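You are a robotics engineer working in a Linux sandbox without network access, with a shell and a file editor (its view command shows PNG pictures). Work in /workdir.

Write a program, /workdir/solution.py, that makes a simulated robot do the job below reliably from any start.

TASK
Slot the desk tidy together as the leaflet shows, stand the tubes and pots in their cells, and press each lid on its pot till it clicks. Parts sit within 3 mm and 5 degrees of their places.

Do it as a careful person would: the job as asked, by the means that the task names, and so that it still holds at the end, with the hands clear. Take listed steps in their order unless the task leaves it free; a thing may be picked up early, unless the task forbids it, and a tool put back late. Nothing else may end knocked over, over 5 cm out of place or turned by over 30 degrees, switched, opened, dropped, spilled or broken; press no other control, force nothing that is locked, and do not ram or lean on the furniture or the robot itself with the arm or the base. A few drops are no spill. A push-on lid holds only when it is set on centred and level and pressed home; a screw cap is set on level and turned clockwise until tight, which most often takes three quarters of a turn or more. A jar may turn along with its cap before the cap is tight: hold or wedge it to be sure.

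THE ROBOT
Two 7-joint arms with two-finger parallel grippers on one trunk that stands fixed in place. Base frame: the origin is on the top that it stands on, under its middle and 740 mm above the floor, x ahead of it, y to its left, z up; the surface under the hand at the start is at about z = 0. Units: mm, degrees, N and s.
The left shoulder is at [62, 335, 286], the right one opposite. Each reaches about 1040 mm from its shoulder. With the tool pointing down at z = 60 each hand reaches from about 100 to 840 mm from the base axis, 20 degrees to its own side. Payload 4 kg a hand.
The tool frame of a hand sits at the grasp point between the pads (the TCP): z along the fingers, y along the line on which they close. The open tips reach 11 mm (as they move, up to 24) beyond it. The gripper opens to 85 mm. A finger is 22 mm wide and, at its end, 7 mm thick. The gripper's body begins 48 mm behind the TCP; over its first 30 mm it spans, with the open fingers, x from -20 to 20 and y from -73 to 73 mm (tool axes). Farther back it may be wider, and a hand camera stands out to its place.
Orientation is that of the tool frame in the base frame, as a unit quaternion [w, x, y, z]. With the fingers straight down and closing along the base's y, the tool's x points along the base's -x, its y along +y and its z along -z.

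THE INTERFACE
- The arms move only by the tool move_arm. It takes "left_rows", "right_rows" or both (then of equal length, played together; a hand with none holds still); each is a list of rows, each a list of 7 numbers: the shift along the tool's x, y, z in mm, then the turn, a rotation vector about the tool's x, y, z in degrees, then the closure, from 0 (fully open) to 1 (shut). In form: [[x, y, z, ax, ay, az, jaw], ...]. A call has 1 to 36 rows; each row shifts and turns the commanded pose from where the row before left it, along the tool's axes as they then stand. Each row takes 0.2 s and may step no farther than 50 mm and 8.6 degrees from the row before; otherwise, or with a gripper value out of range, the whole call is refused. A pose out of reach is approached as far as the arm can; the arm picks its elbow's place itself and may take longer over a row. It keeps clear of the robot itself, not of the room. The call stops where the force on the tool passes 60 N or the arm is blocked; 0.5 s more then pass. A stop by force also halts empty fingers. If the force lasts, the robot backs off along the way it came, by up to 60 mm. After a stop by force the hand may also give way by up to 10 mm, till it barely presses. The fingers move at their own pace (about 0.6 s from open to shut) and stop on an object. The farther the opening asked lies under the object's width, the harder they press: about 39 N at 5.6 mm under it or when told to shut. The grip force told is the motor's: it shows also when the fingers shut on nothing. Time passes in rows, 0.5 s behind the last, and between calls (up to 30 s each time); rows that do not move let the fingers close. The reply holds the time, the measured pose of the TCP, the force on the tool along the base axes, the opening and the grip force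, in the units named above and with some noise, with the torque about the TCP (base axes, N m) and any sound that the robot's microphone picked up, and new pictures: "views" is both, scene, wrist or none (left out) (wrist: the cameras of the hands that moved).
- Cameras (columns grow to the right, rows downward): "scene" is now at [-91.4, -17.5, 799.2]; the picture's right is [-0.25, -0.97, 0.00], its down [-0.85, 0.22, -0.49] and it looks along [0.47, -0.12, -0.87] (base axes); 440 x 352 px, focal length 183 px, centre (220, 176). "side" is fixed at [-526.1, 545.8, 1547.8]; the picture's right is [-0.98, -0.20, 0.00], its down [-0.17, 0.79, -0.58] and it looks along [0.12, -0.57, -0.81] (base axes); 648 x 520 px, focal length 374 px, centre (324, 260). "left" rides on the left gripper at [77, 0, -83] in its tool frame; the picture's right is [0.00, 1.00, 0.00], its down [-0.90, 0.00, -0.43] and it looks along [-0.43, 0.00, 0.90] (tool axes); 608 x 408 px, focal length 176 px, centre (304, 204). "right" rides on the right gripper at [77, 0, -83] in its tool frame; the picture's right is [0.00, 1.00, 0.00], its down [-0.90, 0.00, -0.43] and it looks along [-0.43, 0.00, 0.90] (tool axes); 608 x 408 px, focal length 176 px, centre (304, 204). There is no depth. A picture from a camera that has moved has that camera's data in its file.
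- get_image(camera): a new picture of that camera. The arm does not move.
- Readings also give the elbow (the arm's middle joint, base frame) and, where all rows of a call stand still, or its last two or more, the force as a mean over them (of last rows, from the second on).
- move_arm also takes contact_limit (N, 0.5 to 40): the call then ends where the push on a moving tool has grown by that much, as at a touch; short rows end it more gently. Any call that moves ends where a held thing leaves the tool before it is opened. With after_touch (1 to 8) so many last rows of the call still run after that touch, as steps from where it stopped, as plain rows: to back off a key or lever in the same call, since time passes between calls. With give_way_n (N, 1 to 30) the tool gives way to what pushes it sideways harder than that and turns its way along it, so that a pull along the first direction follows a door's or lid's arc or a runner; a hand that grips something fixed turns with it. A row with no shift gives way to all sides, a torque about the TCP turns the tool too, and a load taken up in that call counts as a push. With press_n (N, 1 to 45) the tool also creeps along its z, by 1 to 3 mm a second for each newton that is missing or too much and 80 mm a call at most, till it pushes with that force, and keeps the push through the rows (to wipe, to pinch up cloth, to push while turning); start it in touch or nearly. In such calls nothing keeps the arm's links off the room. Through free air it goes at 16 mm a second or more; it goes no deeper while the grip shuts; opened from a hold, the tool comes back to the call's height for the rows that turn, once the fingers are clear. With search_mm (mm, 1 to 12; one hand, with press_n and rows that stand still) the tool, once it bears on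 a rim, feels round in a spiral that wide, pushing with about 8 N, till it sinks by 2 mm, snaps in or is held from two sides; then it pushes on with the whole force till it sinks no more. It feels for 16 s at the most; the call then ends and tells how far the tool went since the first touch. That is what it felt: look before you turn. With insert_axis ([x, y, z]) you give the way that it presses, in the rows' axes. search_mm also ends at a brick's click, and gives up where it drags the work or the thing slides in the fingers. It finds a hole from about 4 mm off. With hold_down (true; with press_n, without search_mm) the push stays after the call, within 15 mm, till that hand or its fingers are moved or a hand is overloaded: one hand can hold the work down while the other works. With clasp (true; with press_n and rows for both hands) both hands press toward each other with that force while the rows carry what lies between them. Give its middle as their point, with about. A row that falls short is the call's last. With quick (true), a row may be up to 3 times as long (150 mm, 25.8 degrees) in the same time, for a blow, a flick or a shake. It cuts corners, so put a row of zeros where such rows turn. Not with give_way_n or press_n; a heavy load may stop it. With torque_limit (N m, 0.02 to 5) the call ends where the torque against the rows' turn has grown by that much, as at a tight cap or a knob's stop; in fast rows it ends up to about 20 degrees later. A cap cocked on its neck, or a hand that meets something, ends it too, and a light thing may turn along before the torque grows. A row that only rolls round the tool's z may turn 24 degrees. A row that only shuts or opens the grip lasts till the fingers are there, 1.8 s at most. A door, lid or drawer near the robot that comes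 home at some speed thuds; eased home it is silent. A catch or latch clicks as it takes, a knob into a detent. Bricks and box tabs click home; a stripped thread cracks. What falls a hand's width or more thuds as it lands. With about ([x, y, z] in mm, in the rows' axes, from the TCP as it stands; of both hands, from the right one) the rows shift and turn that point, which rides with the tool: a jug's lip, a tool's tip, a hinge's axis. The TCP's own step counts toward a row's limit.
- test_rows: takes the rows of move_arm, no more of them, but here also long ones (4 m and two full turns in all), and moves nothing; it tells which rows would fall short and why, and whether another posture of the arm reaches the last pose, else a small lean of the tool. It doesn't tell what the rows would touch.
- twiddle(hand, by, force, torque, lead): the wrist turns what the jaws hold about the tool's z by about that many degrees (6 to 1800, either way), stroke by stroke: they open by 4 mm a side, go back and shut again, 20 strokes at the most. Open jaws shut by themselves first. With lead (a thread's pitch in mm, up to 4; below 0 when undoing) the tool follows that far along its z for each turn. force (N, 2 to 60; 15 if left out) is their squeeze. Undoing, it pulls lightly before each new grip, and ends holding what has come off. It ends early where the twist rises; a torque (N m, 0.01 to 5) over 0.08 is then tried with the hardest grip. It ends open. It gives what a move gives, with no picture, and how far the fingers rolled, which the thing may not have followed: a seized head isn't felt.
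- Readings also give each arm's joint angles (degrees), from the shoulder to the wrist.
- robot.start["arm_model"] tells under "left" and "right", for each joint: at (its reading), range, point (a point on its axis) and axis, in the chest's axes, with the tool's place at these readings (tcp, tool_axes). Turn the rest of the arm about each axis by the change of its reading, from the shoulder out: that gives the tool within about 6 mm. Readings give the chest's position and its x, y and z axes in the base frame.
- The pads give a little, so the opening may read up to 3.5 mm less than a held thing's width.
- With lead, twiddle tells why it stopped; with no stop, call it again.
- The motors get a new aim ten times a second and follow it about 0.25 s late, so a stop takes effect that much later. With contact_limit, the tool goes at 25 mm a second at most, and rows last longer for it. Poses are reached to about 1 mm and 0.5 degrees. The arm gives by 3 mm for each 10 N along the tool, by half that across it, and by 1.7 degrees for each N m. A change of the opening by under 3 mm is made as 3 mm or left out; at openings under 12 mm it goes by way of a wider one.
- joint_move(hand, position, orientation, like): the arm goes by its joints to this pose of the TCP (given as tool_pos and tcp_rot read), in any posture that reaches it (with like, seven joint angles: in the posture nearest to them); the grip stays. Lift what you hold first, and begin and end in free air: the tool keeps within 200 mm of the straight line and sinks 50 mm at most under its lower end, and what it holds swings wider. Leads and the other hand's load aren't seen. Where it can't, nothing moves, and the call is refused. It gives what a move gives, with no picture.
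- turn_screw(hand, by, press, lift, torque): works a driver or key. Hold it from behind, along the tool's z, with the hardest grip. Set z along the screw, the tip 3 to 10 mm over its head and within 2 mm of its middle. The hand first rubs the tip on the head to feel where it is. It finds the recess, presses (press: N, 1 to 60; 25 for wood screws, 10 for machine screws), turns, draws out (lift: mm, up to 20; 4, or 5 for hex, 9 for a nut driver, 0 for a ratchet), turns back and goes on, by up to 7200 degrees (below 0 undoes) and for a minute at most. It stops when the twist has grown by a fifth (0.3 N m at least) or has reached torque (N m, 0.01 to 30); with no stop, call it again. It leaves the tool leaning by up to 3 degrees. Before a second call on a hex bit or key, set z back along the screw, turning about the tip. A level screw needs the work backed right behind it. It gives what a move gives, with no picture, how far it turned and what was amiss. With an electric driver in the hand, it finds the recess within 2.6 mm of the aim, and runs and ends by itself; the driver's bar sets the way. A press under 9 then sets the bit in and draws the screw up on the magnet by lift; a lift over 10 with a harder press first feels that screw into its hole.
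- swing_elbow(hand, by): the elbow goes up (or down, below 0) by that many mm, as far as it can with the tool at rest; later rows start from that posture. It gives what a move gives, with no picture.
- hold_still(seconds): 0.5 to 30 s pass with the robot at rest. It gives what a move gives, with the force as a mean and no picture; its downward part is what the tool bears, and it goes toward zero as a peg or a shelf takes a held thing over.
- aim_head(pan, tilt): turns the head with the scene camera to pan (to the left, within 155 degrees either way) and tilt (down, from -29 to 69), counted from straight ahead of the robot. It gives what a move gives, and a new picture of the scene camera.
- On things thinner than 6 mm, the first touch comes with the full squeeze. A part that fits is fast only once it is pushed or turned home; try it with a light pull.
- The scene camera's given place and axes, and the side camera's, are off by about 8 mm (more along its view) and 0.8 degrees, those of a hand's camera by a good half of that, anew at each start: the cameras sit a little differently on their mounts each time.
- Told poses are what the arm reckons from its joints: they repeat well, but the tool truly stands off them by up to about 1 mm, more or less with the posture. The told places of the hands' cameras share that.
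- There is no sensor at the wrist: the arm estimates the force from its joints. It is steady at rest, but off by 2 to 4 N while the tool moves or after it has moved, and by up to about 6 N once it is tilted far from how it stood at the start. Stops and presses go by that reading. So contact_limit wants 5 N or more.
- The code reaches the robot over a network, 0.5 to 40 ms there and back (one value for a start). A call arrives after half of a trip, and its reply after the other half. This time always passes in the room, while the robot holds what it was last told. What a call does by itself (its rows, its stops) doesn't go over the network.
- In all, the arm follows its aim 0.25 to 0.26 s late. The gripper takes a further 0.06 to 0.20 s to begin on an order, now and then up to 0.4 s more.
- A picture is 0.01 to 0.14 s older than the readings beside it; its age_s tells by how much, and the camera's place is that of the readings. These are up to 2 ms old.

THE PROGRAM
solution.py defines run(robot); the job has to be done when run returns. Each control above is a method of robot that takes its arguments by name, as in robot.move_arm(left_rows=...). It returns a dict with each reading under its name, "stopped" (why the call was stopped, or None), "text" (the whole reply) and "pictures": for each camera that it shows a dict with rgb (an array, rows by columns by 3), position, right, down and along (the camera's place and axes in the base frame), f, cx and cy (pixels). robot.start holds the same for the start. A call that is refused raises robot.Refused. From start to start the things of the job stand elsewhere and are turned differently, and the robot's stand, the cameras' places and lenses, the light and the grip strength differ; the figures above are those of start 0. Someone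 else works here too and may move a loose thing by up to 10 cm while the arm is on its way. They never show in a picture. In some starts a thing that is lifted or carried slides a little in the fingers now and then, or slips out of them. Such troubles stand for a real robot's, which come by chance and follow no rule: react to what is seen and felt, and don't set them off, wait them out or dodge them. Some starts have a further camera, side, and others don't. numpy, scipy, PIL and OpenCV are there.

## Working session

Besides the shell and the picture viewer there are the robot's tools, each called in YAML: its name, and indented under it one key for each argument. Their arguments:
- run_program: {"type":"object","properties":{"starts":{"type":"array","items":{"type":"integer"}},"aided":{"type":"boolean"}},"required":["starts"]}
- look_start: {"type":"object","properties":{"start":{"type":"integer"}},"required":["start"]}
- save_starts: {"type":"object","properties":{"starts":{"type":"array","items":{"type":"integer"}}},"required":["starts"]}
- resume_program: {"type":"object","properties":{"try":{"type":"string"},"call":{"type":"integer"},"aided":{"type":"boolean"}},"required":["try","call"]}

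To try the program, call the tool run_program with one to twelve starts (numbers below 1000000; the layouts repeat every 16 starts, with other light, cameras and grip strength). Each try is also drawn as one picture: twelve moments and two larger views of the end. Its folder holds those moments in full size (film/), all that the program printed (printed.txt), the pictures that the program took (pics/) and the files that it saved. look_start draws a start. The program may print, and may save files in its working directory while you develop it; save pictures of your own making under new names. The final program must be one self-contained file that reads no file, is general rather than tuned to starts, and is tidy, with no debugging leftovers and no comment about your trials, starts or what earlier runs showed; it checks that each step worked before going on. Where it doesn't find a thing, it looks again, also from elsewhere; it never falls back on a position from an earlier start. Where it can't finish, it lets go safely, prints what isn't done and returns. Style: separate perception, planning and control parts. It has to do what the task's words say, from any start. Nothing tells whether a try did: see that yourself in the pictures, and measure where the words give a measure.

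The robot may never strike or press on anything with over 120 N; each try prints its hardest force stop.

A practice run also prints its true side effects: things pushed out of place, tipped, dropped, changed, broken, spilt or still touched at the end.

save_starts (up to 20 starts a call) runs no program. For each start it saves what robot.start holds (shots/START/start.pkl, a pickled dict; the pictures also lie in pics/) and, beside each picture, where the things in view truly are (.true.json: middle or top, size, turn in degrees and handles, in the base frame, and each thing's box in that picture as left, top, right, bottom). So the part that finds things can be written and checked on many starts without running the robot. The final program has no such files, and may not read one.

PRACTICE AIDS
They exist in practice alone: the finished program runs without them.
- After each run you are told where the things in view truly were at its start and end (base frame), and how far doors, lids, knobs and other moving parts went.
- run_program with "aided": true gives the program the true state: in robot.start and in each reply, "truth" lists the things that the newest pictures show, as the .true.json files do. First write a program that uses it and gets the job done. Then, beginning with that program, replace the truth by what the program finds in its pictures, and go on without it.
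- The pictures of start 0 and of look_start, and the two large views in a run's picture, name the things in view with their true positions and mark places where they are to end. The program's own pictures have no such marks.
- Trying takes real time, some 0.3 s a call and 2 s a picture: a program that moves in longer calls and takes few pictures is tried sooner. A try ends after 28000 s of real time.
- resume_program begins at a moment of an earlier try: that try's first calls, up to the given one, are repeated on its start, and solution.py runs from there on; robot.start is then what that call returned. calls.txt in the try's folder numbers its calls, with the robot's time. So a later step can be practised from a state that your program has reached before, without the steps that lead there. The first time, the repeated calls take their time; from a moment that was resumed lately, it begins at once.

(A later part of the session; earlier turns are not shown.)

```bash
cd /workdir; cp /tmp/clean_036.py solution.py; cut -c1-330 runs/038_start173/printed.txt | head -50
```

```text
pose [128.3 211.9 167.2] -110.10985624041184 179.8854502249372 [ 94.9  39.6  22.1  77.7 -15.4  65.7  -1.1] left [-12.5  -0.9  16.9  97.6   0.   83.3  39.6] [329.9 480.2 360.2]
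['stopped', 'text', 'right hand would fall short', 'pictures']
right hand would fall short: row 1, 2, 3, 4, 5, 6, 7, 8, 9, 10 (row 1: the arm would meet the other arm; short by 10.0 mm and 0.0 degrees; another posture of the arm reaches the last pose)
[128.0, 213.0] 0.0 0 n 20 clr 0.1 | every row is in reach
[128.0, 213.0] 0.0 30 n 23 clr 0.1 | every row is in reach
[128.0, 213.0] 0.0 60 n 27 clr 0.5 | every row is in reach
[128.0, 213.0] 0.0 120 n 22 clr 7.8 | every row is in reach
[128.0, 213.0] 0.0 150 n 18 clr 0.5 | every row is in reach
[128.0, 213.0] 0.0 180 n 15 clr 0.1 | every row is in reach
[128.0, 213.0] 0.0 210 n 11 clr 0.1 | every row is in reach
[128.0, 213.0] 0.0 240 n 8 clr 0.5 | every row is in reach
[128.0, 213.0] 0.0 270 n 9 clr -7.9 | right hand would fall short: row 6, 7, 8, 9 (row 6: the arm would meet the other arm; short by 12.0 mm and 0.0 degrees; another posture of the arm reaches the last pose)
[128.0, 213.0] 0.0 300 n 12 clr -15.1 | right hand would fall short: row 9 (row 9: the arm would meet the other arm; short by 27.0 mm and 0.0 degrees; no clear posture reaches the last pose from here; it does with the tool turned by [4.0, 14.0, 0.0] degrees about the base axes)
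[128.0, 213.0] 0.0 330 n 16 clr -15.7 | right hand would fall short: row 13, 14, 15, 16 (row 13: the arm would meet the other arm; short by 12.0 mm and 0.0 degrees; another posture of the arm reaches the last pose)
[128.0, 213.0] 12.0 0 n 21 clr -3.2 | every row is in reach
[128.0, 213.0] 12.0 30 n 24 clr -0.3 | every row is in reach
[128.0, 213.0] 12.0 60 n 28 clr 14.5 | every row is in reach
[128.0, 213.0] 12.0 120 n 23 clr 27.7 | every row is in reach
[128.0, 213.0] 12.0 150 n 19 clr 25.1 | every row is in reach
[128.0, 213.0] 12.0 180 n 16 clr 12.3 | every row is in reach
[128.0, 213.0] 12.0 210 n 13 clr -0.8 | every row is in reach
[128.0, 213.0] 12.0 240 n 9 clr -3.1 | every row is in reach
[128.0, 213.0] 12.0 270 n 10 clr -30.9 | right hand would fall short: row 7, 8 (row 7: the arm would meet the other arm; short by 37.0 mm and 0.0 degrees; no clear posture reaches the last pose from here; it does with the tool turned by [0.0, 15.0, -3.0] degrees about the base axes)
[128.0, 213.0] 12.0 300 n 13 clr -38.1 | right hand would fall short: row 9, 10, 11, 12, 13 (row 9: the arm would meet the other arm; short by 11.0 mm and 3.0 degrees; no clear posture reaches the last pose from here; it does with the tool turned by [8.0, 29.0, -4.0] degrees about the base axes)
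[128.0, 213.0] 12.0 330 n 17 clr -34.0 | right hand would fall short: row 13, 14, 15, 16, 17 (row 13: the arm would meet the other arm; short by 5.0 mm and 1.0 degrees; no clear posture reaches the last pose from here; it does with the tool turned by [7.0, 13.0, 0.0] degrees about the base axes)
[128.0, 213.0] 24.0 0 n 22 clr -5.0 | every row is in reach
[128.0, 213.0] 24.0 30 n 25 clr 3.0 | every row is in reach
[128.0, 213.0] 24.0 60 n 29 clr 21.8 | every row is in reach
[128.0, 213.0] 24.0 120 n 24 clr 30.0 | every row is in reach
[128.0, 213.0] 24.0 150 n 20 clr 30.0 | every row is in reach
[128.0, 213.0] 24.0 180 n 17 clr 20.1 | every row is in reach
[128.0, 213.0] 24.0 210 n 14 clr -0.8 | every row is in reach
[128.0, 213.0] 24.0 240 n 11 clr -2.9 | every row is in reach
[128.0, 213.0] 24.0 270 n 12 clr -44.0 | right hand would fall short: row 8, 9, 12 (row 8: the arm would meet the other arm; short by 0.0 mm and 5.0 degrees; no clear posture reaches the last pose from here; it does with the tool turned by [0.0, 14.0, -6.0] degrees about the base axes)
[128.0, 213.0] 24.0 300 n 14 clr -28.1 | right hand would fall short: row 9, 10, 11, 12, 13, 14 (row 9: the arm would meet the other arm; short by 7.0 mm and 4.0 degrees; no clear posture reaches the last pose from here)
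[128.0, 213.0] 24.0 330 n 18 clr -42.8 | right hand would fall short: row 14, 15, 16, 17, 18 (row 14: the arm would meet the other arm; short by 13.0 mm and 8.0 degrees; no clear posture reaches the last pose from here; it does with the tool turned by [14.0, 4.0, 4.0] degrees about the base axes)
[128.0, 213.0] 34.0 0 n 24 clr -5.2 | right hand would fall short: row 21 (row 21: the arm would meet the other arm; short by 3.0 mm and 3.0 degrees; another posture of the arm reaches the last pose)
[128.0, 213.0] 34.0 30 n 27 clr 6.4 | every row is in reach
[128.0, 213.0] 34.0 60 n 31 clr 4.3 | every row is in reach
[128.0, 213.0] 34.0 120 n 26 clr 30.0 | every row is in reach
[128.0, 213.0] 34.0 150 n 22 clr 30.0 | every row is in reach
[128.0, 213.0] 34.0 180 n 19 clr 24.5 | every row is in reach
[128.0, 213.0] 34.0 210 n 15 clr 7.9 | every row is in reach
[128.0, 213.0] 34.0 240 n 12 clr -4.2 | right hand would fall short: row 9 (row 9: joint 6 at its end (1 is at the shoulder); short by 8.0 mm and 1.0 degrees; another posture of the arm reaches the last pose)
[128.0, 213.0] 34.0 270 n 13 clr -41.9 | right hand would fall short: row 7, 8, 9, 10, 13 (row 7: the arm would meet the other arm; short by 1.0 mm and 4.0 degrees; no clear posture reaches the last pose from here; it does with the tool turned by [21.0, 18.0, -12.0] degrees about the base axes)
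[128.0, 213.0] 34.0 300 n 16 clr -28.1 | right hand would fall short: row 10, 11, 12, 13, 14, 15, 16 (row 10: the arm would meet the other arm; short by 8.0 mm and 7.0 degrees; no clear posture reaches the last pose from here)
[128.0, 213.0] 34.0 330 n 20 clr -38.0 | right hand would fall short: row 14, 15, 16, 17, 18, 19, 20 (row 14: the arm would meet the other arm; short by 7.0 mm and 6.0 degrees; no clear posture reaches the last pose from here; it does with the tool turned by [13.0, 5.0, 6.0] degrees about the base axes)
time: 720.2
left_tool_pos: [330.0, 480.1, 360.2]
left_tcp_rot: [0.003, 0.996, -0.089, 0.002]
```

```bash
cd /workdir; sed -n 149,154p solution.py; cat dev/ed.py; python3 - <<'EOF'
import glob, json, numpy as np
for s in (172,178):
    fs=sorted(glob.glob(f'runs/037_start{s}/pics/*.json'), key=lambda f:int(f.split('/')[-1].split('_')[0]))
    print(s, len(fs))
    print(' | '.join(f"{f.split('/')[-1][:-5].replace('_left','L').replace('_right','R')} {','.join(str(int(v)) for v in json.load(open(f))['position'])}" for f in fs[20:]))
EOF
```

```text
def apart(one, other):
    """How far two poses are apart as seen from above."""
    return float(np.linalg.norm(one.pos[:2] - other.pos[:2]))

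S='/workdir/dev/src/'
import glob
def sub(f,a,b,n=1):
    f=glob.glob(S+f+'*')[0] if not f.startswith('/') else f
    s=open(f).read(); assert s.count(a)>=1,(f,a); assert n==0 or s.count(a)==1,('many',f,a); open(f,'w').write(s.replace(a,b))
def cut(f,a,b,new=''):
    """replace from the start of a up to (not including) b"""
    f=glob.glob(S+f+'*')[0] if not f.startswith('/') else f
    s=open(f).read(); assert s.count(a)==1,(f,a,s.count(a)); i=s.index(a); j=len(s) if b is None else s.index(b,i+1); open(f,'w').write(s[:i]+new+s[j:])
172 175
066L 317,61,249 | 069L 404,74,248 | 071L 391,161,249 | 080R 438,-46,249 | 083R 523,-70,249 | 086R 498,-153,249 | 092R 278,162,249 | 096R 276,161,134 | 099R 276,161,134 | 102R 238,-1,295 | 105R 237,-2,157 | 115R 234,-2,136 | 121R 310,0,248 | 124R 278,129,250 | 129R 276,128,134 | 132R 276,128,134 | 135R 239,-58,295 | 137R 240,-58,157 | 145R 236,-58,135 | 152R 312,-56,248 | 154R 277,94,249 | 157R 277,94,134 | 160R 277,94,134 | 163R 231,-113,285 | 165R 231,-114,146 | 171R 235,-114,136 | 177R 313,-113,249 | 179R 277,60,249 | 183R 277,59,134 | 185R 277,59,134 | 188R 230,-170,284 | 190R 230,-171,146 | 196R 233,-170,135 | 202R 313,-170,248 | 205R 309,-1,250 | 207R 311,-57,250 | 209R 310,-113,249 | 211R 311,-169,250 | 213R 503,-176,249 | 223R 502,-176,140 | 225R 502,-176,140 | 229R 367,-163,295 | 231R 367,-162,217 | 234R 368,-161,149 | 240R 366,-84,248 | 243R 468,-178,249 | 248R 468,-176,126 | 250R 468,-176,126 | 253R 311,-162,281 | 255R 311,-161,189 | 259R 311,-162,135 | 265R 310,-85,250 | 267R 434,-176,249 | 271R 435,-176,126 | 273R 434,-176,126 | 276R 254,-164,282 | 278R 254,-165,175 | 283R 254,-164,135 | 290R 253,-88,249 | 294R 347,-304,249 | 301R 347,-303,172 | 306R 415,-140,334 | 308R 417,-143,259 | 311R 416,-143,188 | 317R 341,-143,255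 | 331R 338,-142,255 | 335R 424,-396,250 | 339R 424,-396,178 | 344R 376,-152,339 | 346R 376,-153,264 | 350R 377,-152,193 | 356R 336,-87,267 | 361R 475,-463,249 | 368R 475,-462,182 | 372R 362,-101,344 | 374R 362,-103,269 | 381R 364,-100,198 | 388R 335,-30,279 | 402R 335,-30,279 | 423R 336,-31,279 | 431L 78,-197,249 | 435L 77,-196,154 | 439L 204,-31,316 | 441L 205,-32,227 | 448L 205,-31,174 | 454L 282,-31,249 | 459L 176,-283,250 | 462L 177,-284,154 | 467L 244,-321,283 | 469L 429,-245,284 | 471L 244,-61,283 | 473L 113,-246,283 | 475L 244,-246,284 | 478L 258,-271,248 | 484L 259,-271,154 | 488L 341,-37,316 | 490L 340,-37,227 | 497L 342,-36,169 | 503L 282,-87,248 | 509R 269,-446,211 | 512R 268,-445,117 | 519R 458,-205,284 | 524R 275,-23,285 | 526R 144,-206,284 | 530R 274,-391,284 | 534R 275,-206,285 | 549R 339,-404,285 | 551R 523,-588,284 | 553R 598,-404,285 | 557R 523,-219,284 | 561R 523,-404,284 | 576R 523,-218,285 | 578R 338,-403,285 | 582R 524,-588,285 | 587R 599,-403,284 | 589R 523,-403,284 | 601R 543,-629,283 | 605R 619,-443,284 | 607R 543,-258,284 | 609R 360,-444,283 | 611R 543,-442,284 | 630R 523,-218,284 | 632R 338,-403,284 | 636R 523,-588,284 | 641R 599,-403,284 | 643R 524,-404,284 | 645R 492,-466,249 | 652R 492,-467,155 | 656R 341,-93,316 | 658R 340,-93,226 | 665R 341,-91,169 | 671R 281,-144,249 | 673R 132,-13,248 | 682R 131,-14,121 | 686R 339,18,282 | 688R 339,19,206 | 702R 280,-31,249 | 709L 551,124,249 | 716L 552,124,120 | 721L 205,-72,281 | 723L 207,-73,206 | 735L 283,-87,246 | 754L 283,-87,249 | 756L 423,24,249 | 759L 425,24,120 | 764L 208,-144,282 | 766L 207,-143,206 | 780L 284,-143,246 | 799L 284,-143,249 | 801L 340,-142,254 | 803L 339,-86,267 | 805L 338,-30,278 | 807L 283,-30,248 | 809L 283,-86,249 | 811L 284,-143,249
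178 187
061L 331,154,249 | 063L 412,188,248 | 066L 377,269,248 | 071L 507,47,248 | 074L 517,-39,248 | 076L 430,-47,248 | 085R 431,262,248 | 089R 431,261,133 | 092R 430,262,134 | 096R 185,13,284 | 098R 185,12,146 | 108R 185,9,134 | 117R 193,-68,250 | 122R 277,228,248 | 125R 278,228,134 | 127R 278,228,134 | 132R 256,-143,285 | 135R 256,-143,146 | 140R 256,-139,135 | 149R 248,-60,249 | 154R 432,194,250 | 161R 432,195,134 | 163R 431,195,135 | 167R 296,24,285 | 169R 296,25,147 | 175R 297,22,135 | 183R 304,-57,249 | 188R 278,160,250 | 195R 279,161,134 | 197R 279,161,134 | 202R 366,-118,295 | 204R 368,-123,154 | 213R 369,-121,292 | 216R 368,-121,155 | 221R 369,-122,133 | 230R 361,-48,249 | 232R 194,-66,249 | 234R 249,-59,249 | 236R 305,-51,249 | 238R 361,-45,249 | 240R 503,-76,249 | 244R 503,-76,140 | 246R 503,-76,140 | 249R 347,9,296 | 251R 347,8,217 | 259R 346,9,149 | 265R 271,0,248 | 269R 470,-76,250 | 274R 470,-76,126 | 276R 470,-76,126 | 280R 598,0,284 | 282R 468,185,284 | 284R 284,0,284 | 289R 469,-184,285 | 293R 469,0,284 | 302R 546,-55,338 | 306L 475,213,291 | 308L 476,178,327 | 315L 476,86,332 | 323L 475,0,361 | 328R 328,-193,439 | 330R 470,-194,439 | 335L 353,-47,282 | 337L 353,-46,195 | 342L 353,-47,140 | 349L 276,-55,248 | 353L 441,-76,248 | 357L 434,-76,126 | 359L 434,-76,126 | 363L 359,-102,281 | 365L 360,-102,175 | 368L 359,-102,136 | 374L 284,-112,248 | 381R 402,-186,249 | 389R 403,-186,172 | 393R 323,54,334 | 395R 322,55,258 | 400R 323,54,187 | 406R 332,-22,253 | 424R 331,-22,255 | 426R 535,-184,248 | 433R 535,-184,177 | 438R 338,18,339 | 440R 338,17,263 | 445R 336,18,192 | 451R 276,-28,267 | 466R 276,-28,267 | 471R 557,-348,249 | 474R 557,-348,183 | 479R 488,-119,284 | 483R 302,65,284 | 485R 172,-119,284 | 487R 302,-248,284 | 490R 302,-119,284 | 492R 405,-33,284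 | 494R 220,-218,284 | 498R 405,-403,284 | 502R 589,-219,284 | 506R 405,-218,283 | 526R 491,-125,283 | 528R 305,-309,285 | 532R 491,-493,284 | 534R 619,-309,284 | 538R 490,-310,284 | 540R 476,-386,248 | 543R 476,-385,182 | 547R 294,-54,344 | 549R 295,-53,268 | 556R 292,-51,196 | 564R 224,-35,279 | 566R 188,-55,248 | 569R 188,-55,154 | 574R 121,168,284 | 578R 121,-148,284 | 581R 306,-16,284 | 585R 121,-18,284 | 592L 239,-71,283 | 594L 55,113,283 | 598L -129,-71,283 | 600L 55,-202,283 | 602L 55,-71,284 | 604L 41,-147,247 | 614L 41,-147,154 | 618L 235,-166,316 | 620L 234,-167,226 | 627L 234,-166,167 | 633L 226,-91,247 | 653L 225,-90,248 | 675L 225,-90,248 | 682R 410,-268,249 | 689R 410,-267,155 | 694R 225,-31,316 | 696R 226,-32,227 | 703R 225,-30,168 | 711R 282,-84,249 | 733R 282,-84,249 | 741L 232,-275,248 | 745L 233,-275,154 | 749L 392,-129,316 | 751L 394,-130,226 | 758L 393,-131,167 | 764L 337,-78,246 | 785L 336,-77,248 | 793R 37,175,249 | 800R 37,175,120 | 804R 215,-13,282 | 806R 215,-12,206 | 820R 226,-91,250 | 837R 226,-90,249 | 845L 532,193,248 | 849L 532,192,119 | 853L 248,-153,283 | 855L 250,-154,206 | 865L 281,-85,246 | 885L 281,-83,248 | 887L 316,146,248 | 893L 315,147,119 | 897L 365,-8,281 | 899L 365,-8,206 | 913L 336,-77,247 | 928L 336,-77,248 | 930L 330,-22,254 | 932L 274,-29,266 | 934L 219,-35,278 | 936L 225,-91,248 | 938L 280,-84,249 | 940L 336,-78,248
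```

```bash
cd /workdir; python3 /tmp/mm.py runs/037_start172 459 462 467 478 509 512 519 534 549 561 611 645; cp pics/m.png pics/m172.png; python3 /tmp/mm.py runs/037_start178 273 274 276 280 284 293 302 474 479 506 538 569 574 585 602 604; cp pics/m.png pics/m178.png
```

```text
Traceback (most recent call last):
  File "/tmp/mm.py", line 6, in <module>
    f=[g for g in glob.glob(f'{sys.argv[1]}/pics/{int(n):03d}_*.png')][0]
      ~~~~~~~~~~~~~~~~~~~~~~~~~~~~~~~~~~~~~~~~~~~~~~~~~~~~~~~~~~~~~~~~^^^
IndexError: list index out of range
```

View /workdir/pics/m172.png

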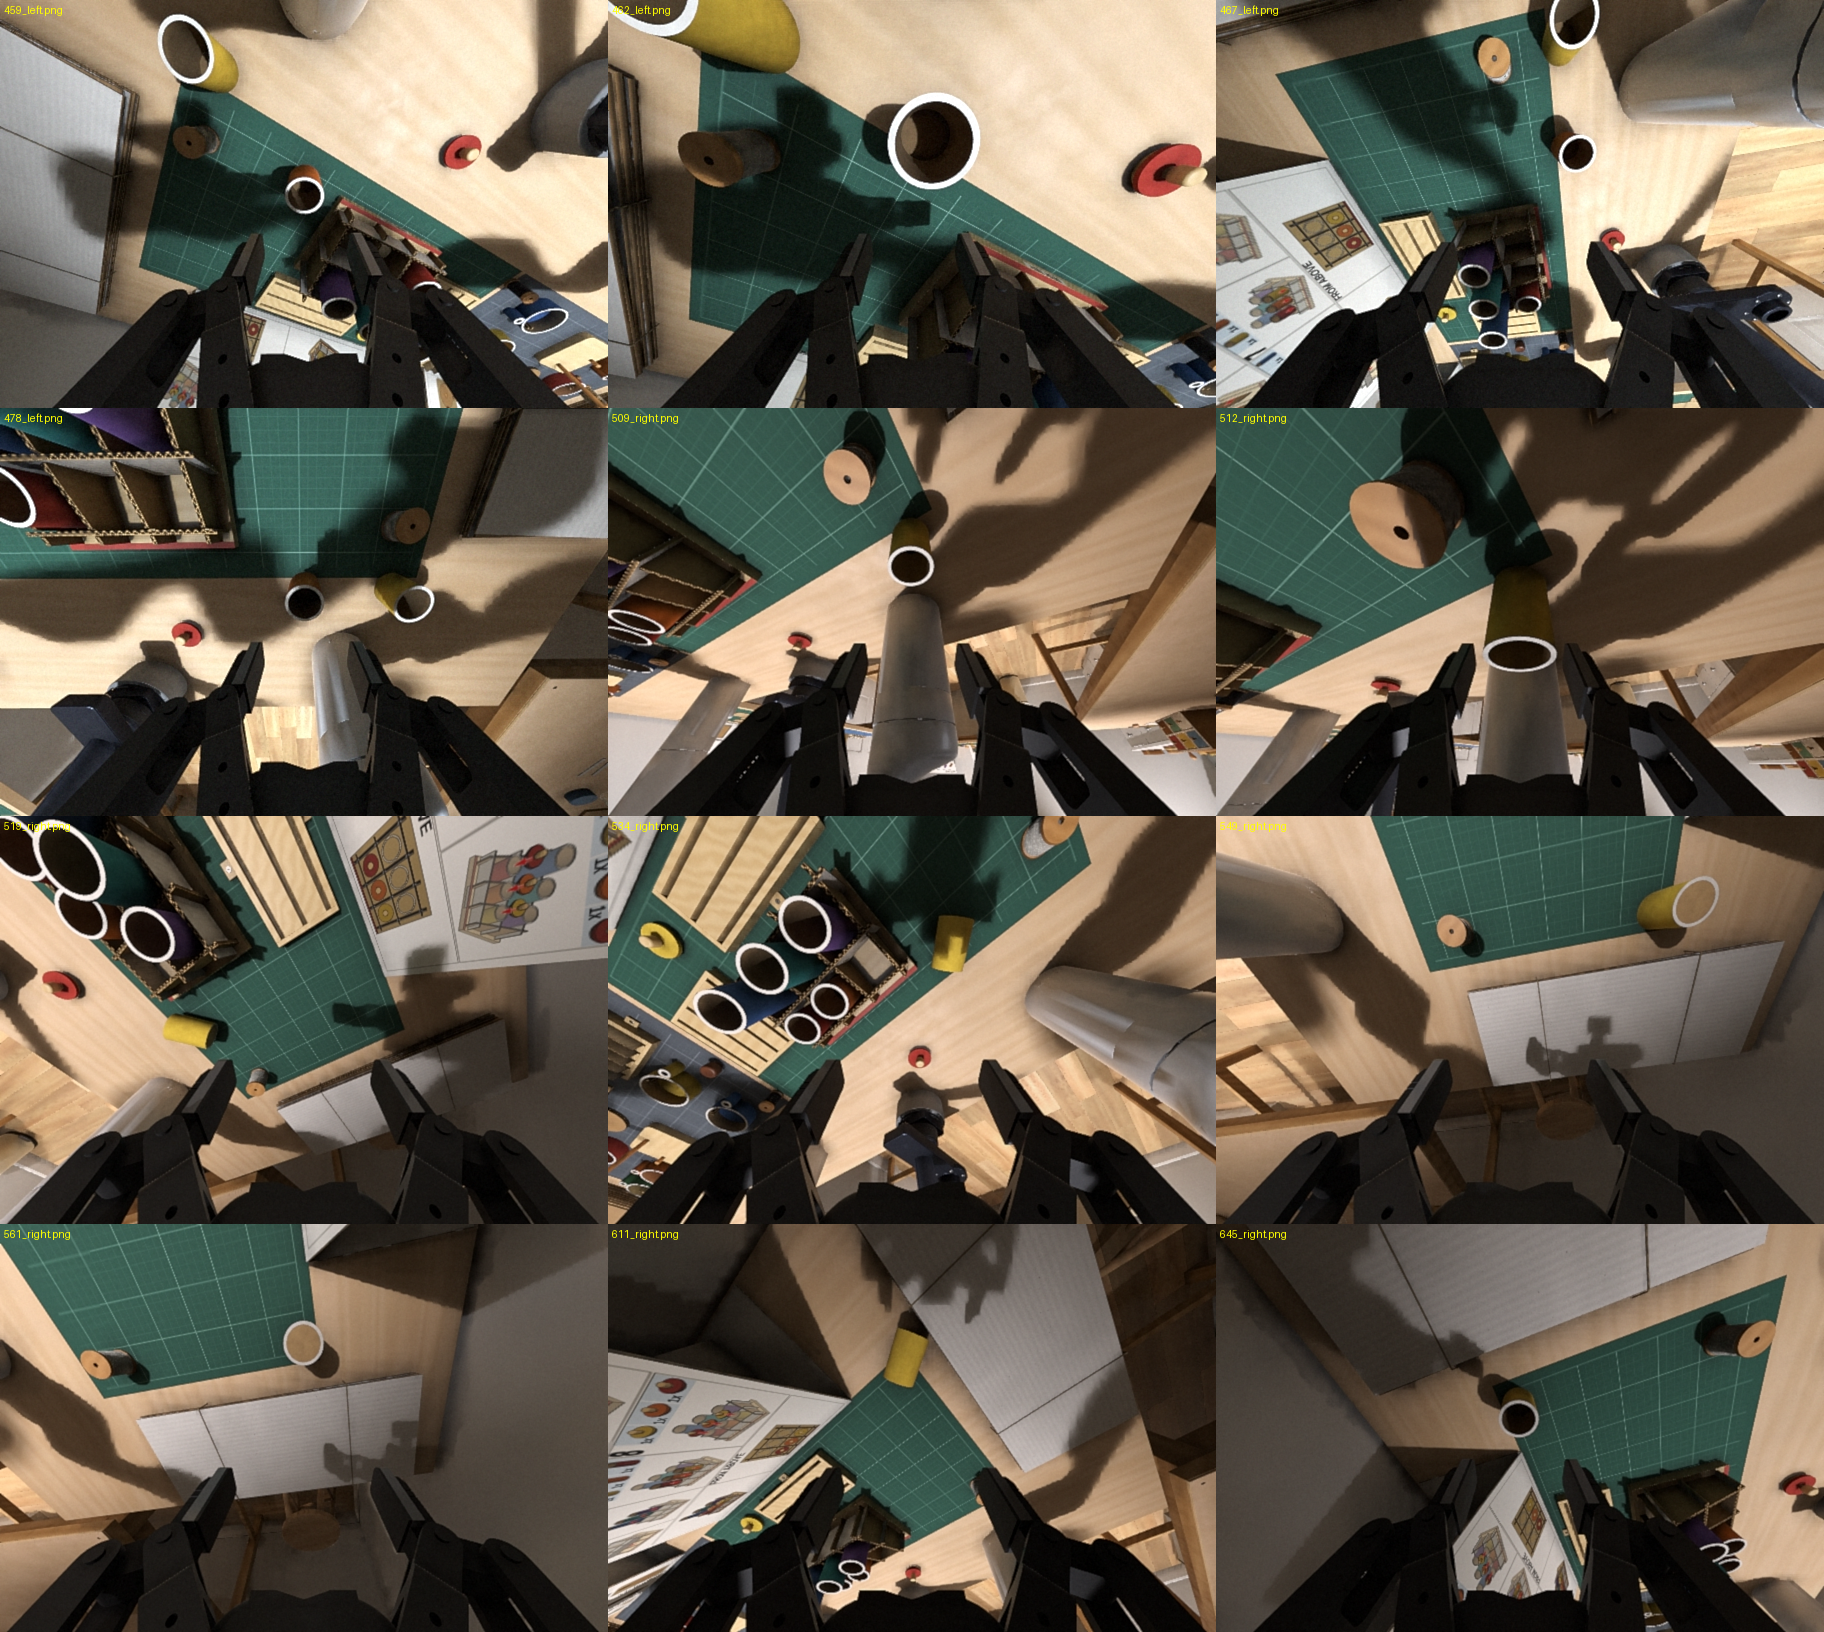

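View /workdir/pics/m178.png

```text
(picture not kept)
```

```bash
cd /workdir; python3 /tmp/mm.py runs/037_start178 276 280 293 302 474 479 506 538 569 574 602 604; cp pics/m.png pics/m178.png
cd dev; python3 - <<'EOF'
from ed import *
sub('35','''    if abs(low[6]) > 158.0 or abs(low[6] + wrap(arm.roll(tool) - low[6])) > 166.0:
        return math.inf
''','''    if abs(low[6]) > 158.0 or abs(low[6] + wrap(arm.roll(tool) - low[6])) > 166.0 or arm.is_barred(tool):
        return math.inf
''')
sub('40','''    """One arm: its readings, its moves and its camera."""
''','''    """One arm: its readings, its moves and its camera.  `barred` lists the poses that it has fallen short of."""
''')
sub('40','''        self.hold = None
        self.reply = robot.start
''','''        self.hold = None
        self.barred = []
        self.reply = robot.start
''')
sub('40','''    def _rows(self, poses):
''','''    def is_barred(self, tool):
        """Whether a pose is much like one that the arm has fallen short of."""
        return any(apart(tool, pose) < 45.0 and np.linalg.norm(turn_vector(pose.rot.T @ tool.rot)) < 25.0
                   for pose in self.barred)

    def _rows(self, poses):
''')
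sub('50','''SURE = 0.28
''','''class Barred(Stuck):
    """The arm can't take up a pose that was planned for it."""


SURE = 0.28
''')
sub('50','''        if stopped:
            raise Stuck(f"the {self.arm.side} arm didn't get through ({stopped})")
''','''        if stopped == "fell short":
            self.arm.barred.append(goal)
            raise Barred(f"the {self.arm.side} arm fell short of its goal")
        if stopped:
            raise Stuck(f"the {self.arm.side} arm didn't get through ({stopped})")
''')
sub('50','''                self.search_for(part, *drop.args)
            if part in self.scene.fitted:
''','''                self.search_for(part, *drop.args)
            except Barred:
                self.clear_hands()
                if part not in self.scene.poses():
                    self.search_for(part, self.stands.get(part, self.scene.base).pos)
            if part in self.scene.fitted:
''')
EOF
cd ..; dev/final.sh; python3 dev/lint.py; diff /tmp/clean_036.py solution.py; sed -n 352,400p solution.py; sed -n '/^def pose_cost/,/^def obstacles/p' solution.py; grep -n "pose_cost" solution.py
```

```text
2783 solution.py
1434c1434
<     if abs(low[6]) > 158.0 or abs(low[6] + wrap(arm.roll(tool) - low[6])) > 166.0:
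---
>     if abs(low[6]) > 158.0 or abs(low[6] + wrap(arm.roll(tool) - low[6])) > 166.0 or arm.is_barred(tool):
1876c1876
<     """One arm: its readings, its moves and its camera."""
---
>     """One arm: its readings, its moves and its camera.  `barred` lists the poses that it has fallen short of."""
1882a1883
>         self.barred = []
1950a1952,1956
>     def is_barred(self, tool):
>         """Whether a pose is much like one that the arm has fallen short of."""
>         return any(apart(tool, pose) < 45.0 and np.linalg.norm(turn_vector(pose.rot.T @ tool.rot)) < 25.0
>                    for pose in self.barred)
> 
2051a2058,2061
> class Barred(Stuck):
>     """The arm can't take up a pose that was planned for it."""
> 
> 
2096a2107,2109
>         if stopped == "fell short":
>             self.arm.barred.append(goal)
>             raise Barred(f"the {self.arm.side} arm fell short of its goal")
2692a2706,2709
>             except Barred:
>                 self.clear_hands()
>                 if part not in self.scene.poses():
>                     self.search_for(part, self.stands.get(part, self.scene.base).pos)
class Scene:
    """What is known of the table: loose parts have a pose on it, fitted ones a pose in the base's frame.

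    The grid of panels has some play in the base.  Once it is complete, `base` goes by the grid, and `play`
    is the base's own pose in that frame.
    `leaflet` tells how far to the left of the slotted panels' rack the leaflet has its middle.
    `bumps` are points where the fingers have lately been stopped or have found no hold."""
    base: Pose = None
    racks: dict = field(default_factory=dict)
    loose: dict = field(default_factory=dict)
    fitted: dict = field(default_factory=dict)
    bumps: list = field(default_factory=list)
    play: Pose = field(default_factory=partial(level, 0.0, 0.0, 0.0))
    leaflet: float = 0.0

    def poses(self, but=()):
        poses = {**self.loose, **{part: self.base @ pose for part, pose in self.fitted.items()}}
        return {part: pose for part, pose in poses.items() if part not in but}

    def place(self, part):
        """Where a part belongs on the base itself."""
        return self.play @ part.home

    def seat(self, panel):
        """Where a panel stands in its rack."""
        return next(pose @ rack.seat(panel) for rack, pose in self.racks.items() if panel in rack.panels)

    def leaflet_spans(self):
        return [(middle - LEAFLET_HALF, middle + LEAFLET_HALF) for middle in (self.leaflet, OTHER_LEAFLET)]

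    def leaflets(self, grown=0.0):
        """The wedges that the leaflets take up, leaning back behind the slotted panels."""
        section = ((-grown, 0.0), (LEAFLET_DEPTH, 0.0), (LEAFLET_DEPTH - grown, LEAFLET_DEPTH * LEAFLET_SLOPE))
        return [Solid(self.racks[RACKS[1]].apply([[LEAFLET_FOOT + back, y, z] for y in span for back, z in section]))
                for span in self.leaflet_spans()]

    def foreign(self, points):
        """Which points lie on the mat to the left, where another kit has parts of the same colours."""
        return np.all(self.racks[RACKS[1]].local(points)[:, :2] > OTHER_MAT, axis=1)

    def trays(self, top=BASE_TOP):
        """The corners of the base and of the racks."""
        racks = [pose.apply(block(rack.half, top)) for rack, pose in self.racks.items()]
        return [self.base.apply(block(BASE_HALF, top)), *racks]

    def solids(self, but=()):
        """What may hide a thing from view: the parts and the leaflets."""
        return [Solid(pose.apply(part.corners())) for part, pose in self.poses(but).items()] + self.leaflets(-6.0)

def pose_cost(arm, tool, opening, points=np.zeros((0, 3))):
    """How awkward it is to come down to this pose: over CRAMPED where the hand meets things, infinite out of reach."""
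    low, high = arm.posture(tool), arm.posture(tool.at_height(max(tool.pos[2], CARRYING_HEIGHT)))
    if low is None or high is None or max(abs(low[5]), abs(high[5])) > 112.0:
        return math.inf
    if abs(low[6]) > 158.0 or abs(low[6] + wrap(arm.roll(tool) - low[6])) > 166.0 or arm.is_barred(tool):
        return math.inf
    room = clearance(tool, opening, points)
    strain = max(0.0, 45.0 - high[3]) + max(0.0, low[3] - 130.0) + max(0.0, abs(low[6]) - 140.0)
    crossing = max(0.0, 220.0 - np.linalg.norm((tool.pos - arm.other_shoulder)[:2]))
    return 0.4 * strain + 0.08 * crossing + (40.0 / (room + 0.7) if room > 0.0 else 60.0 - 30.0 * room)


def obstacles(part, scene, arms):
1429:def pose_cost(arm, tool, opening, points=np.zeros((0, 3))):
1481:                costs.append(np.array([pose_cost(arm, tool, opening, things) for tool in tools]))
1519:                         lambda arm, grasp: pose_cost(arm, astride(part, pose, grasp, gap, opening), opening, points))
1579:        for yaw in (0.0, 30.0, -30.0, 55.0, -55.0) if pose_cost(giver, tool, width) < AWKWARD else ():
1582:            strain = pose_cost(giver, holding, width) + 0.3 * abs(yaw)
1593:    pinches = [replace(pinch, cost=pinch.cost + pose_cost(pinch.arm, pinch.tool, pinch.width + 11.0, things))
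1603:    return min(ways, key=lambda tools: pose_cost(taker, tools[1], FULL_OPENING))
1632:        presses.append((pose_cost(arm, tool, 0.0, points) + 0.1 * abs(along) + 20.0 * abs(share - 0.5), arm, tool))
1637:            arrival = pose_cost(arm, tool.shifted(length * way), 0.0, points)
1648:            cost = max(pose_cost(arm, tool.shifted(gone * way), 0.0, points) for gone in np.linspace(0.0, length, 5))
1670:        costs = [pinch.cost + pose_cost(pinch.arm, pinch.tool.shifted(shift), pinch.width + 20.0, in_the_way)
1689:        yield pose_cost(arm, tool, width + 11.0, things) + 10.0 - deep, arm, tool, lean
1712:            total = cost + pose_cost(arm, goal @ pose.inverse() @ tool, width + 9.0, things)
1796:            cost, in_view = pose_cost(arm, tool, FULL_OPENING, points), -50.0 < (eye - place) @ tool.rot[:, 0] < 110.0
```

View /workdir/pics/m178.png

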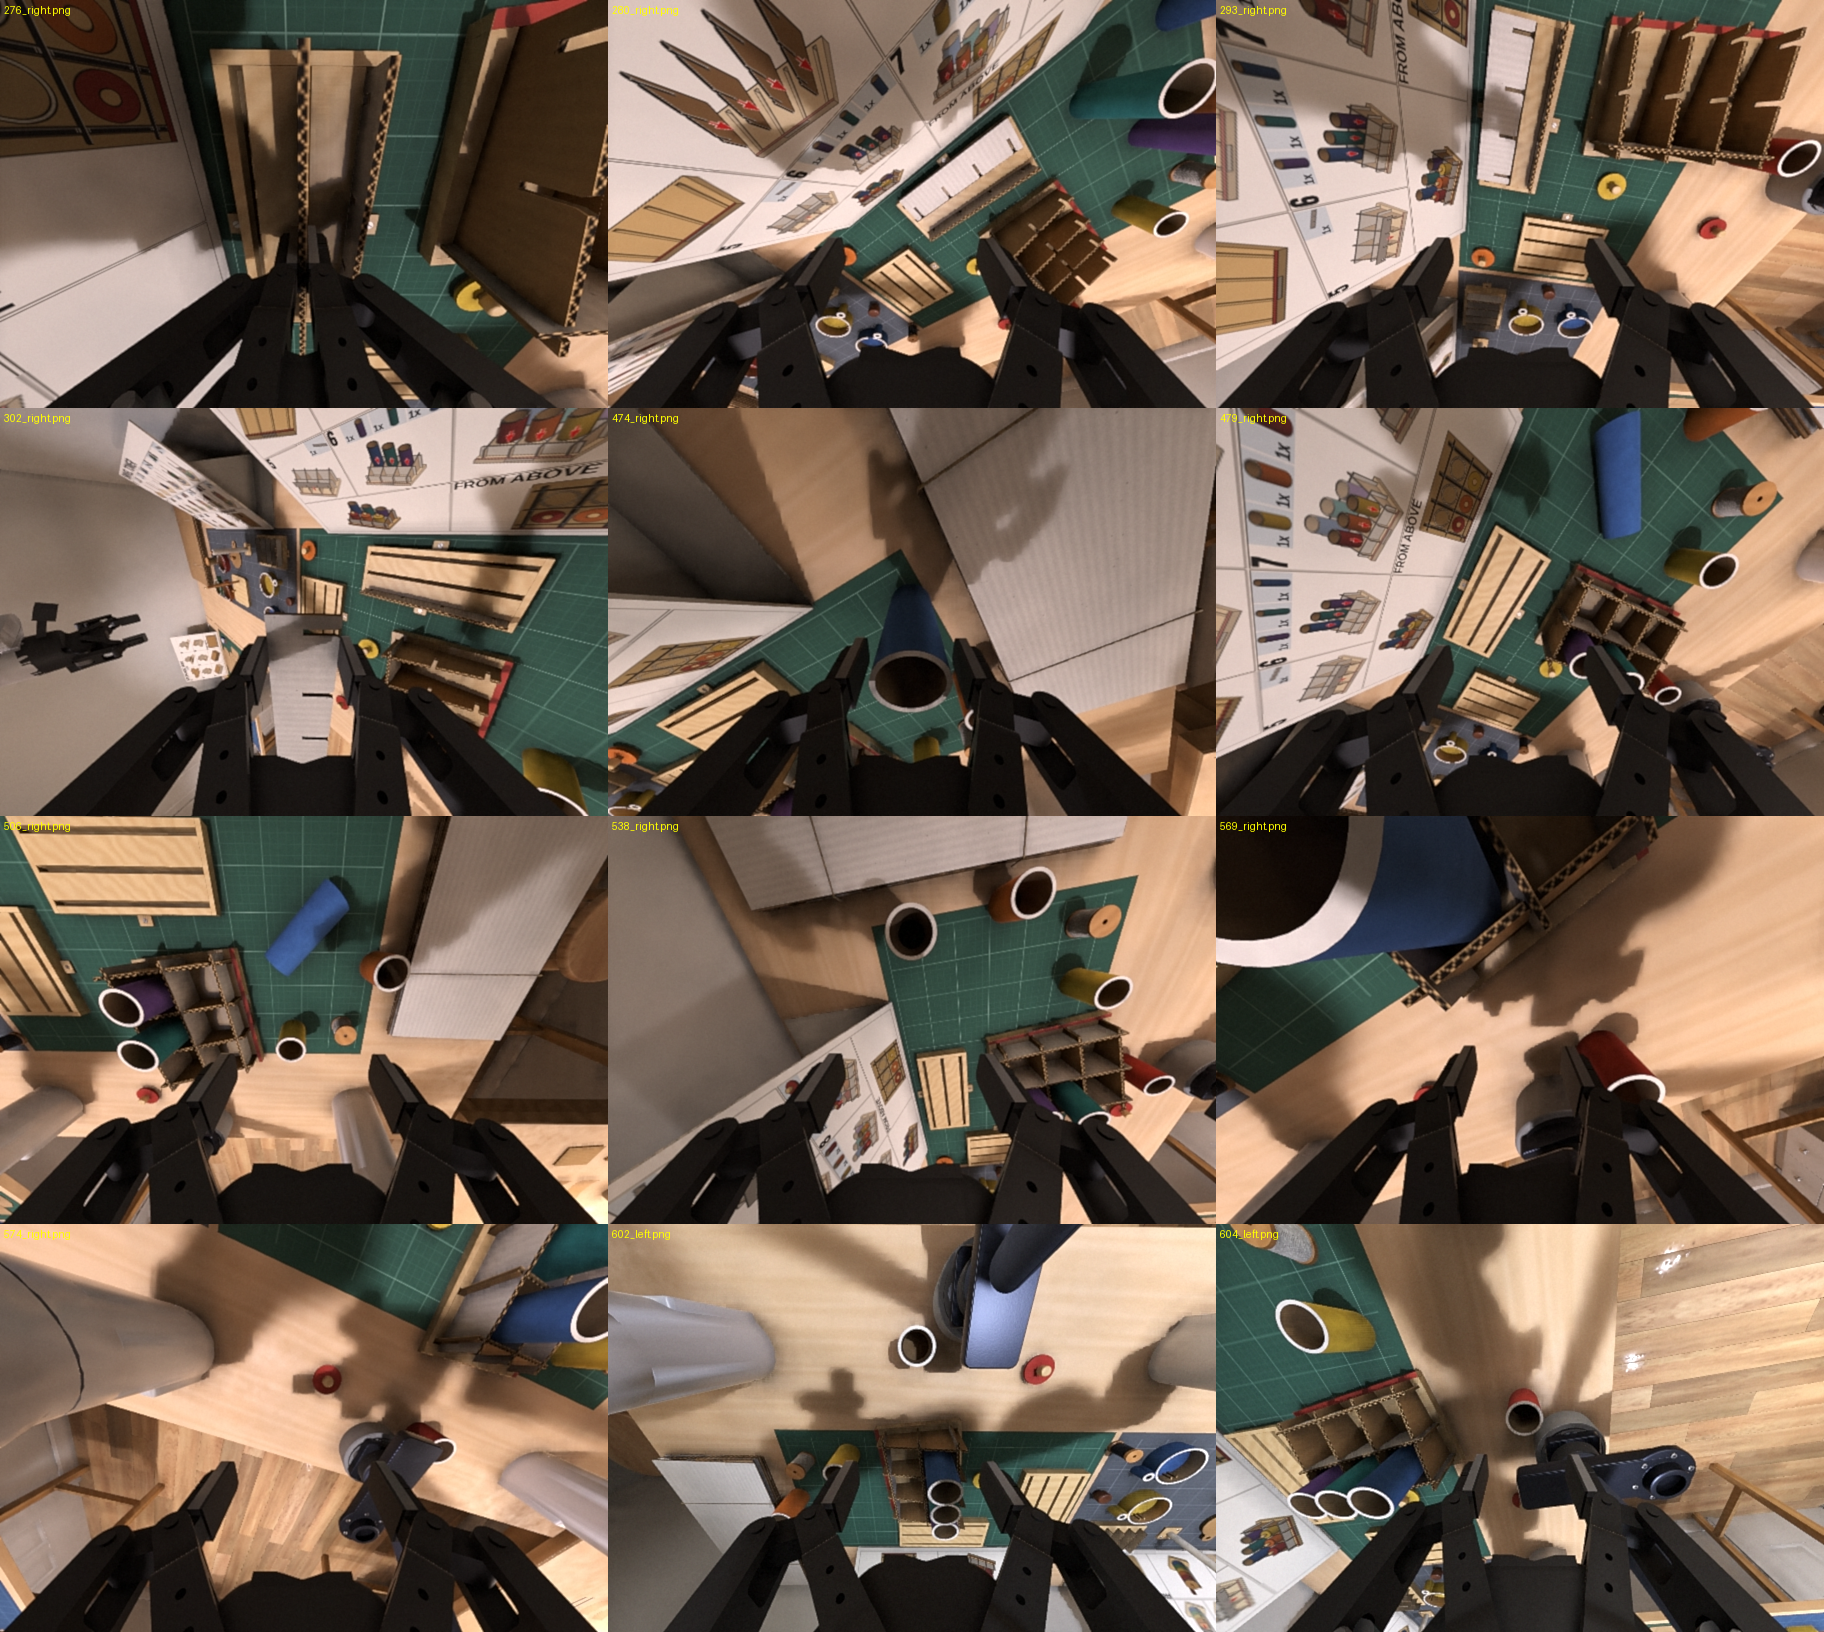

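```bash
cd /workdir; ls shots | tr '\n' ' '; cat > /tmp/t_bar.py <<'EOF'
import pickle, sys, glob, time
sys.path.insert(0,'/workdir')
from solution import *
class R: pass
r=R(); r.start=pickle.load(open(sorted(glob.glob('/workdir/shots/*/start.pkl'))[0],'rb'))
job=Job(r); sc=job.scene
sc.base=level(290,13,0,-89)
sc.racks={RACKS[0]:level(355,212,0,-90),RACKS[1]:level(470,0,0,0)}
for p in PARTS:
    if p not in LIDS: sc.fitted[p]=p.home
lid=[l for l in LIDS if 'red' in l.name][0]
for place in ((128,213),(150,250),(110,230),(160,300),(140,-260)):
    sc.loose[lid]=level(*place,0)
    for a in job.arms: a.barred.clear()
    print(place)
    for i in range(4):
        t=time.time()
        plan=plan_taking(lid,sc,job.arms,job.arms[0])
        if not plan: print('  none'); break
        tool=spun(sc.loose[lid],plan.spin_from)@plan.grasp
        print('  ',plan.arm.side,'heading',round(tool.heading%360),'lean',round(180-tool.tilt),'cost',round(plan.cost,1),'clr',round(clearance(tool,28.0,robot_outline(job.arms)),1),round(time.time()-t,1),'s')
        plan.arm.barred.append(tool.shifted(42*UP))
EOF
python3 /tmp/t_bar.py; grep -n "RACKS\s*=" -A3 solution.py; sed -n 336,350p solution.py
```

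```text
0 1 10 11 12 13 14 15 2 3 4 5 6 7 8 9 (128, 213)
   right heading 130 lean 0 cost 16.0 clr 8.7 0.3 s
   right heading 160 lean 0 cost 16.8 clr 7.4 0.3 s
   right heading 250 lean 0 cost 17.9 clr 7.1 0.3 s
   right heading 190 lean 0 cost 21.0 clr 3.8 0.3 s
(150, 250)
   right heading 140 lean 12 cost 20.9 clr 12.6 0.3 s
   right heading 180 lean 12 cost 21.3 clr 11.6 0.3 s
   right heading 110 lean 12 cost 21.8 clr 10.1 0.3 s
   left heading 130 lean 24 cost 28.5 clr 28.1 0.4 s
(110, 230)
   right heading 160 lean 12 cost 26.1 clr 4.7 0.3 s
   right heading 120 lean 12 cost 26.5 clr 4.4 0.3 s
   right heading 70 lean 24 cost 31.2 clr 7.4 0.3 s
   left heading 120 lean 34 cost 31.2 clr 20.7 0.3 s
(160, 300)
   right heading 130 lean 12 cost 27.3 clr 4.2 0.3 s
   right heading 160 lean 24 cost 28.2 clr 13.8 0.3 s
   left heading 160 lean 34 cost 32.9 clr 12.2 0.3 s
   left heading 190 lean 34 cost 33.8 clr 12.8 0.3 s
(140, -260)
   right heading 220 lean 34 cost 27.0 clr 16.3 0.3 s
   right heading 190 lean 34 cost 28.8 clr 10.9 0.3 s
   right heading 250 lean 34 cost 30.2 clr 7.3 0.3 s
   left heading 200 lean 24 cost 34.9 clr 15.7 0.3 s
347:RACKS = [Rack("rack of sloping panels", (63.3, 76.6), SLOPING),
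348-         Rack("rack of slotted panels", (46.0, 104.6), SLOTTED[::-1])]
349-
350-
@dataclass(eq=False)
class Rack:
    """A tray with a row of panels along its x."""
    name: str
    half: tuple
    panels: list

    def seat(self, panel):
        return level(RACK_PITCH * (self.panels.index(panel) - (len(self.panels) - 1) / 2), 0.0, RACK_FLOOR)


RACKS = [Rack("rack of sloping panels", (63.3, 76.6), SLOPING),
         Rack("rack of slotted panels", (46.0, 104.6), SLOTTED[::-1])]
```

```bash
cd /workdir; cp solution.py /tmp/clean_039.py
```

```text
(no output)
```

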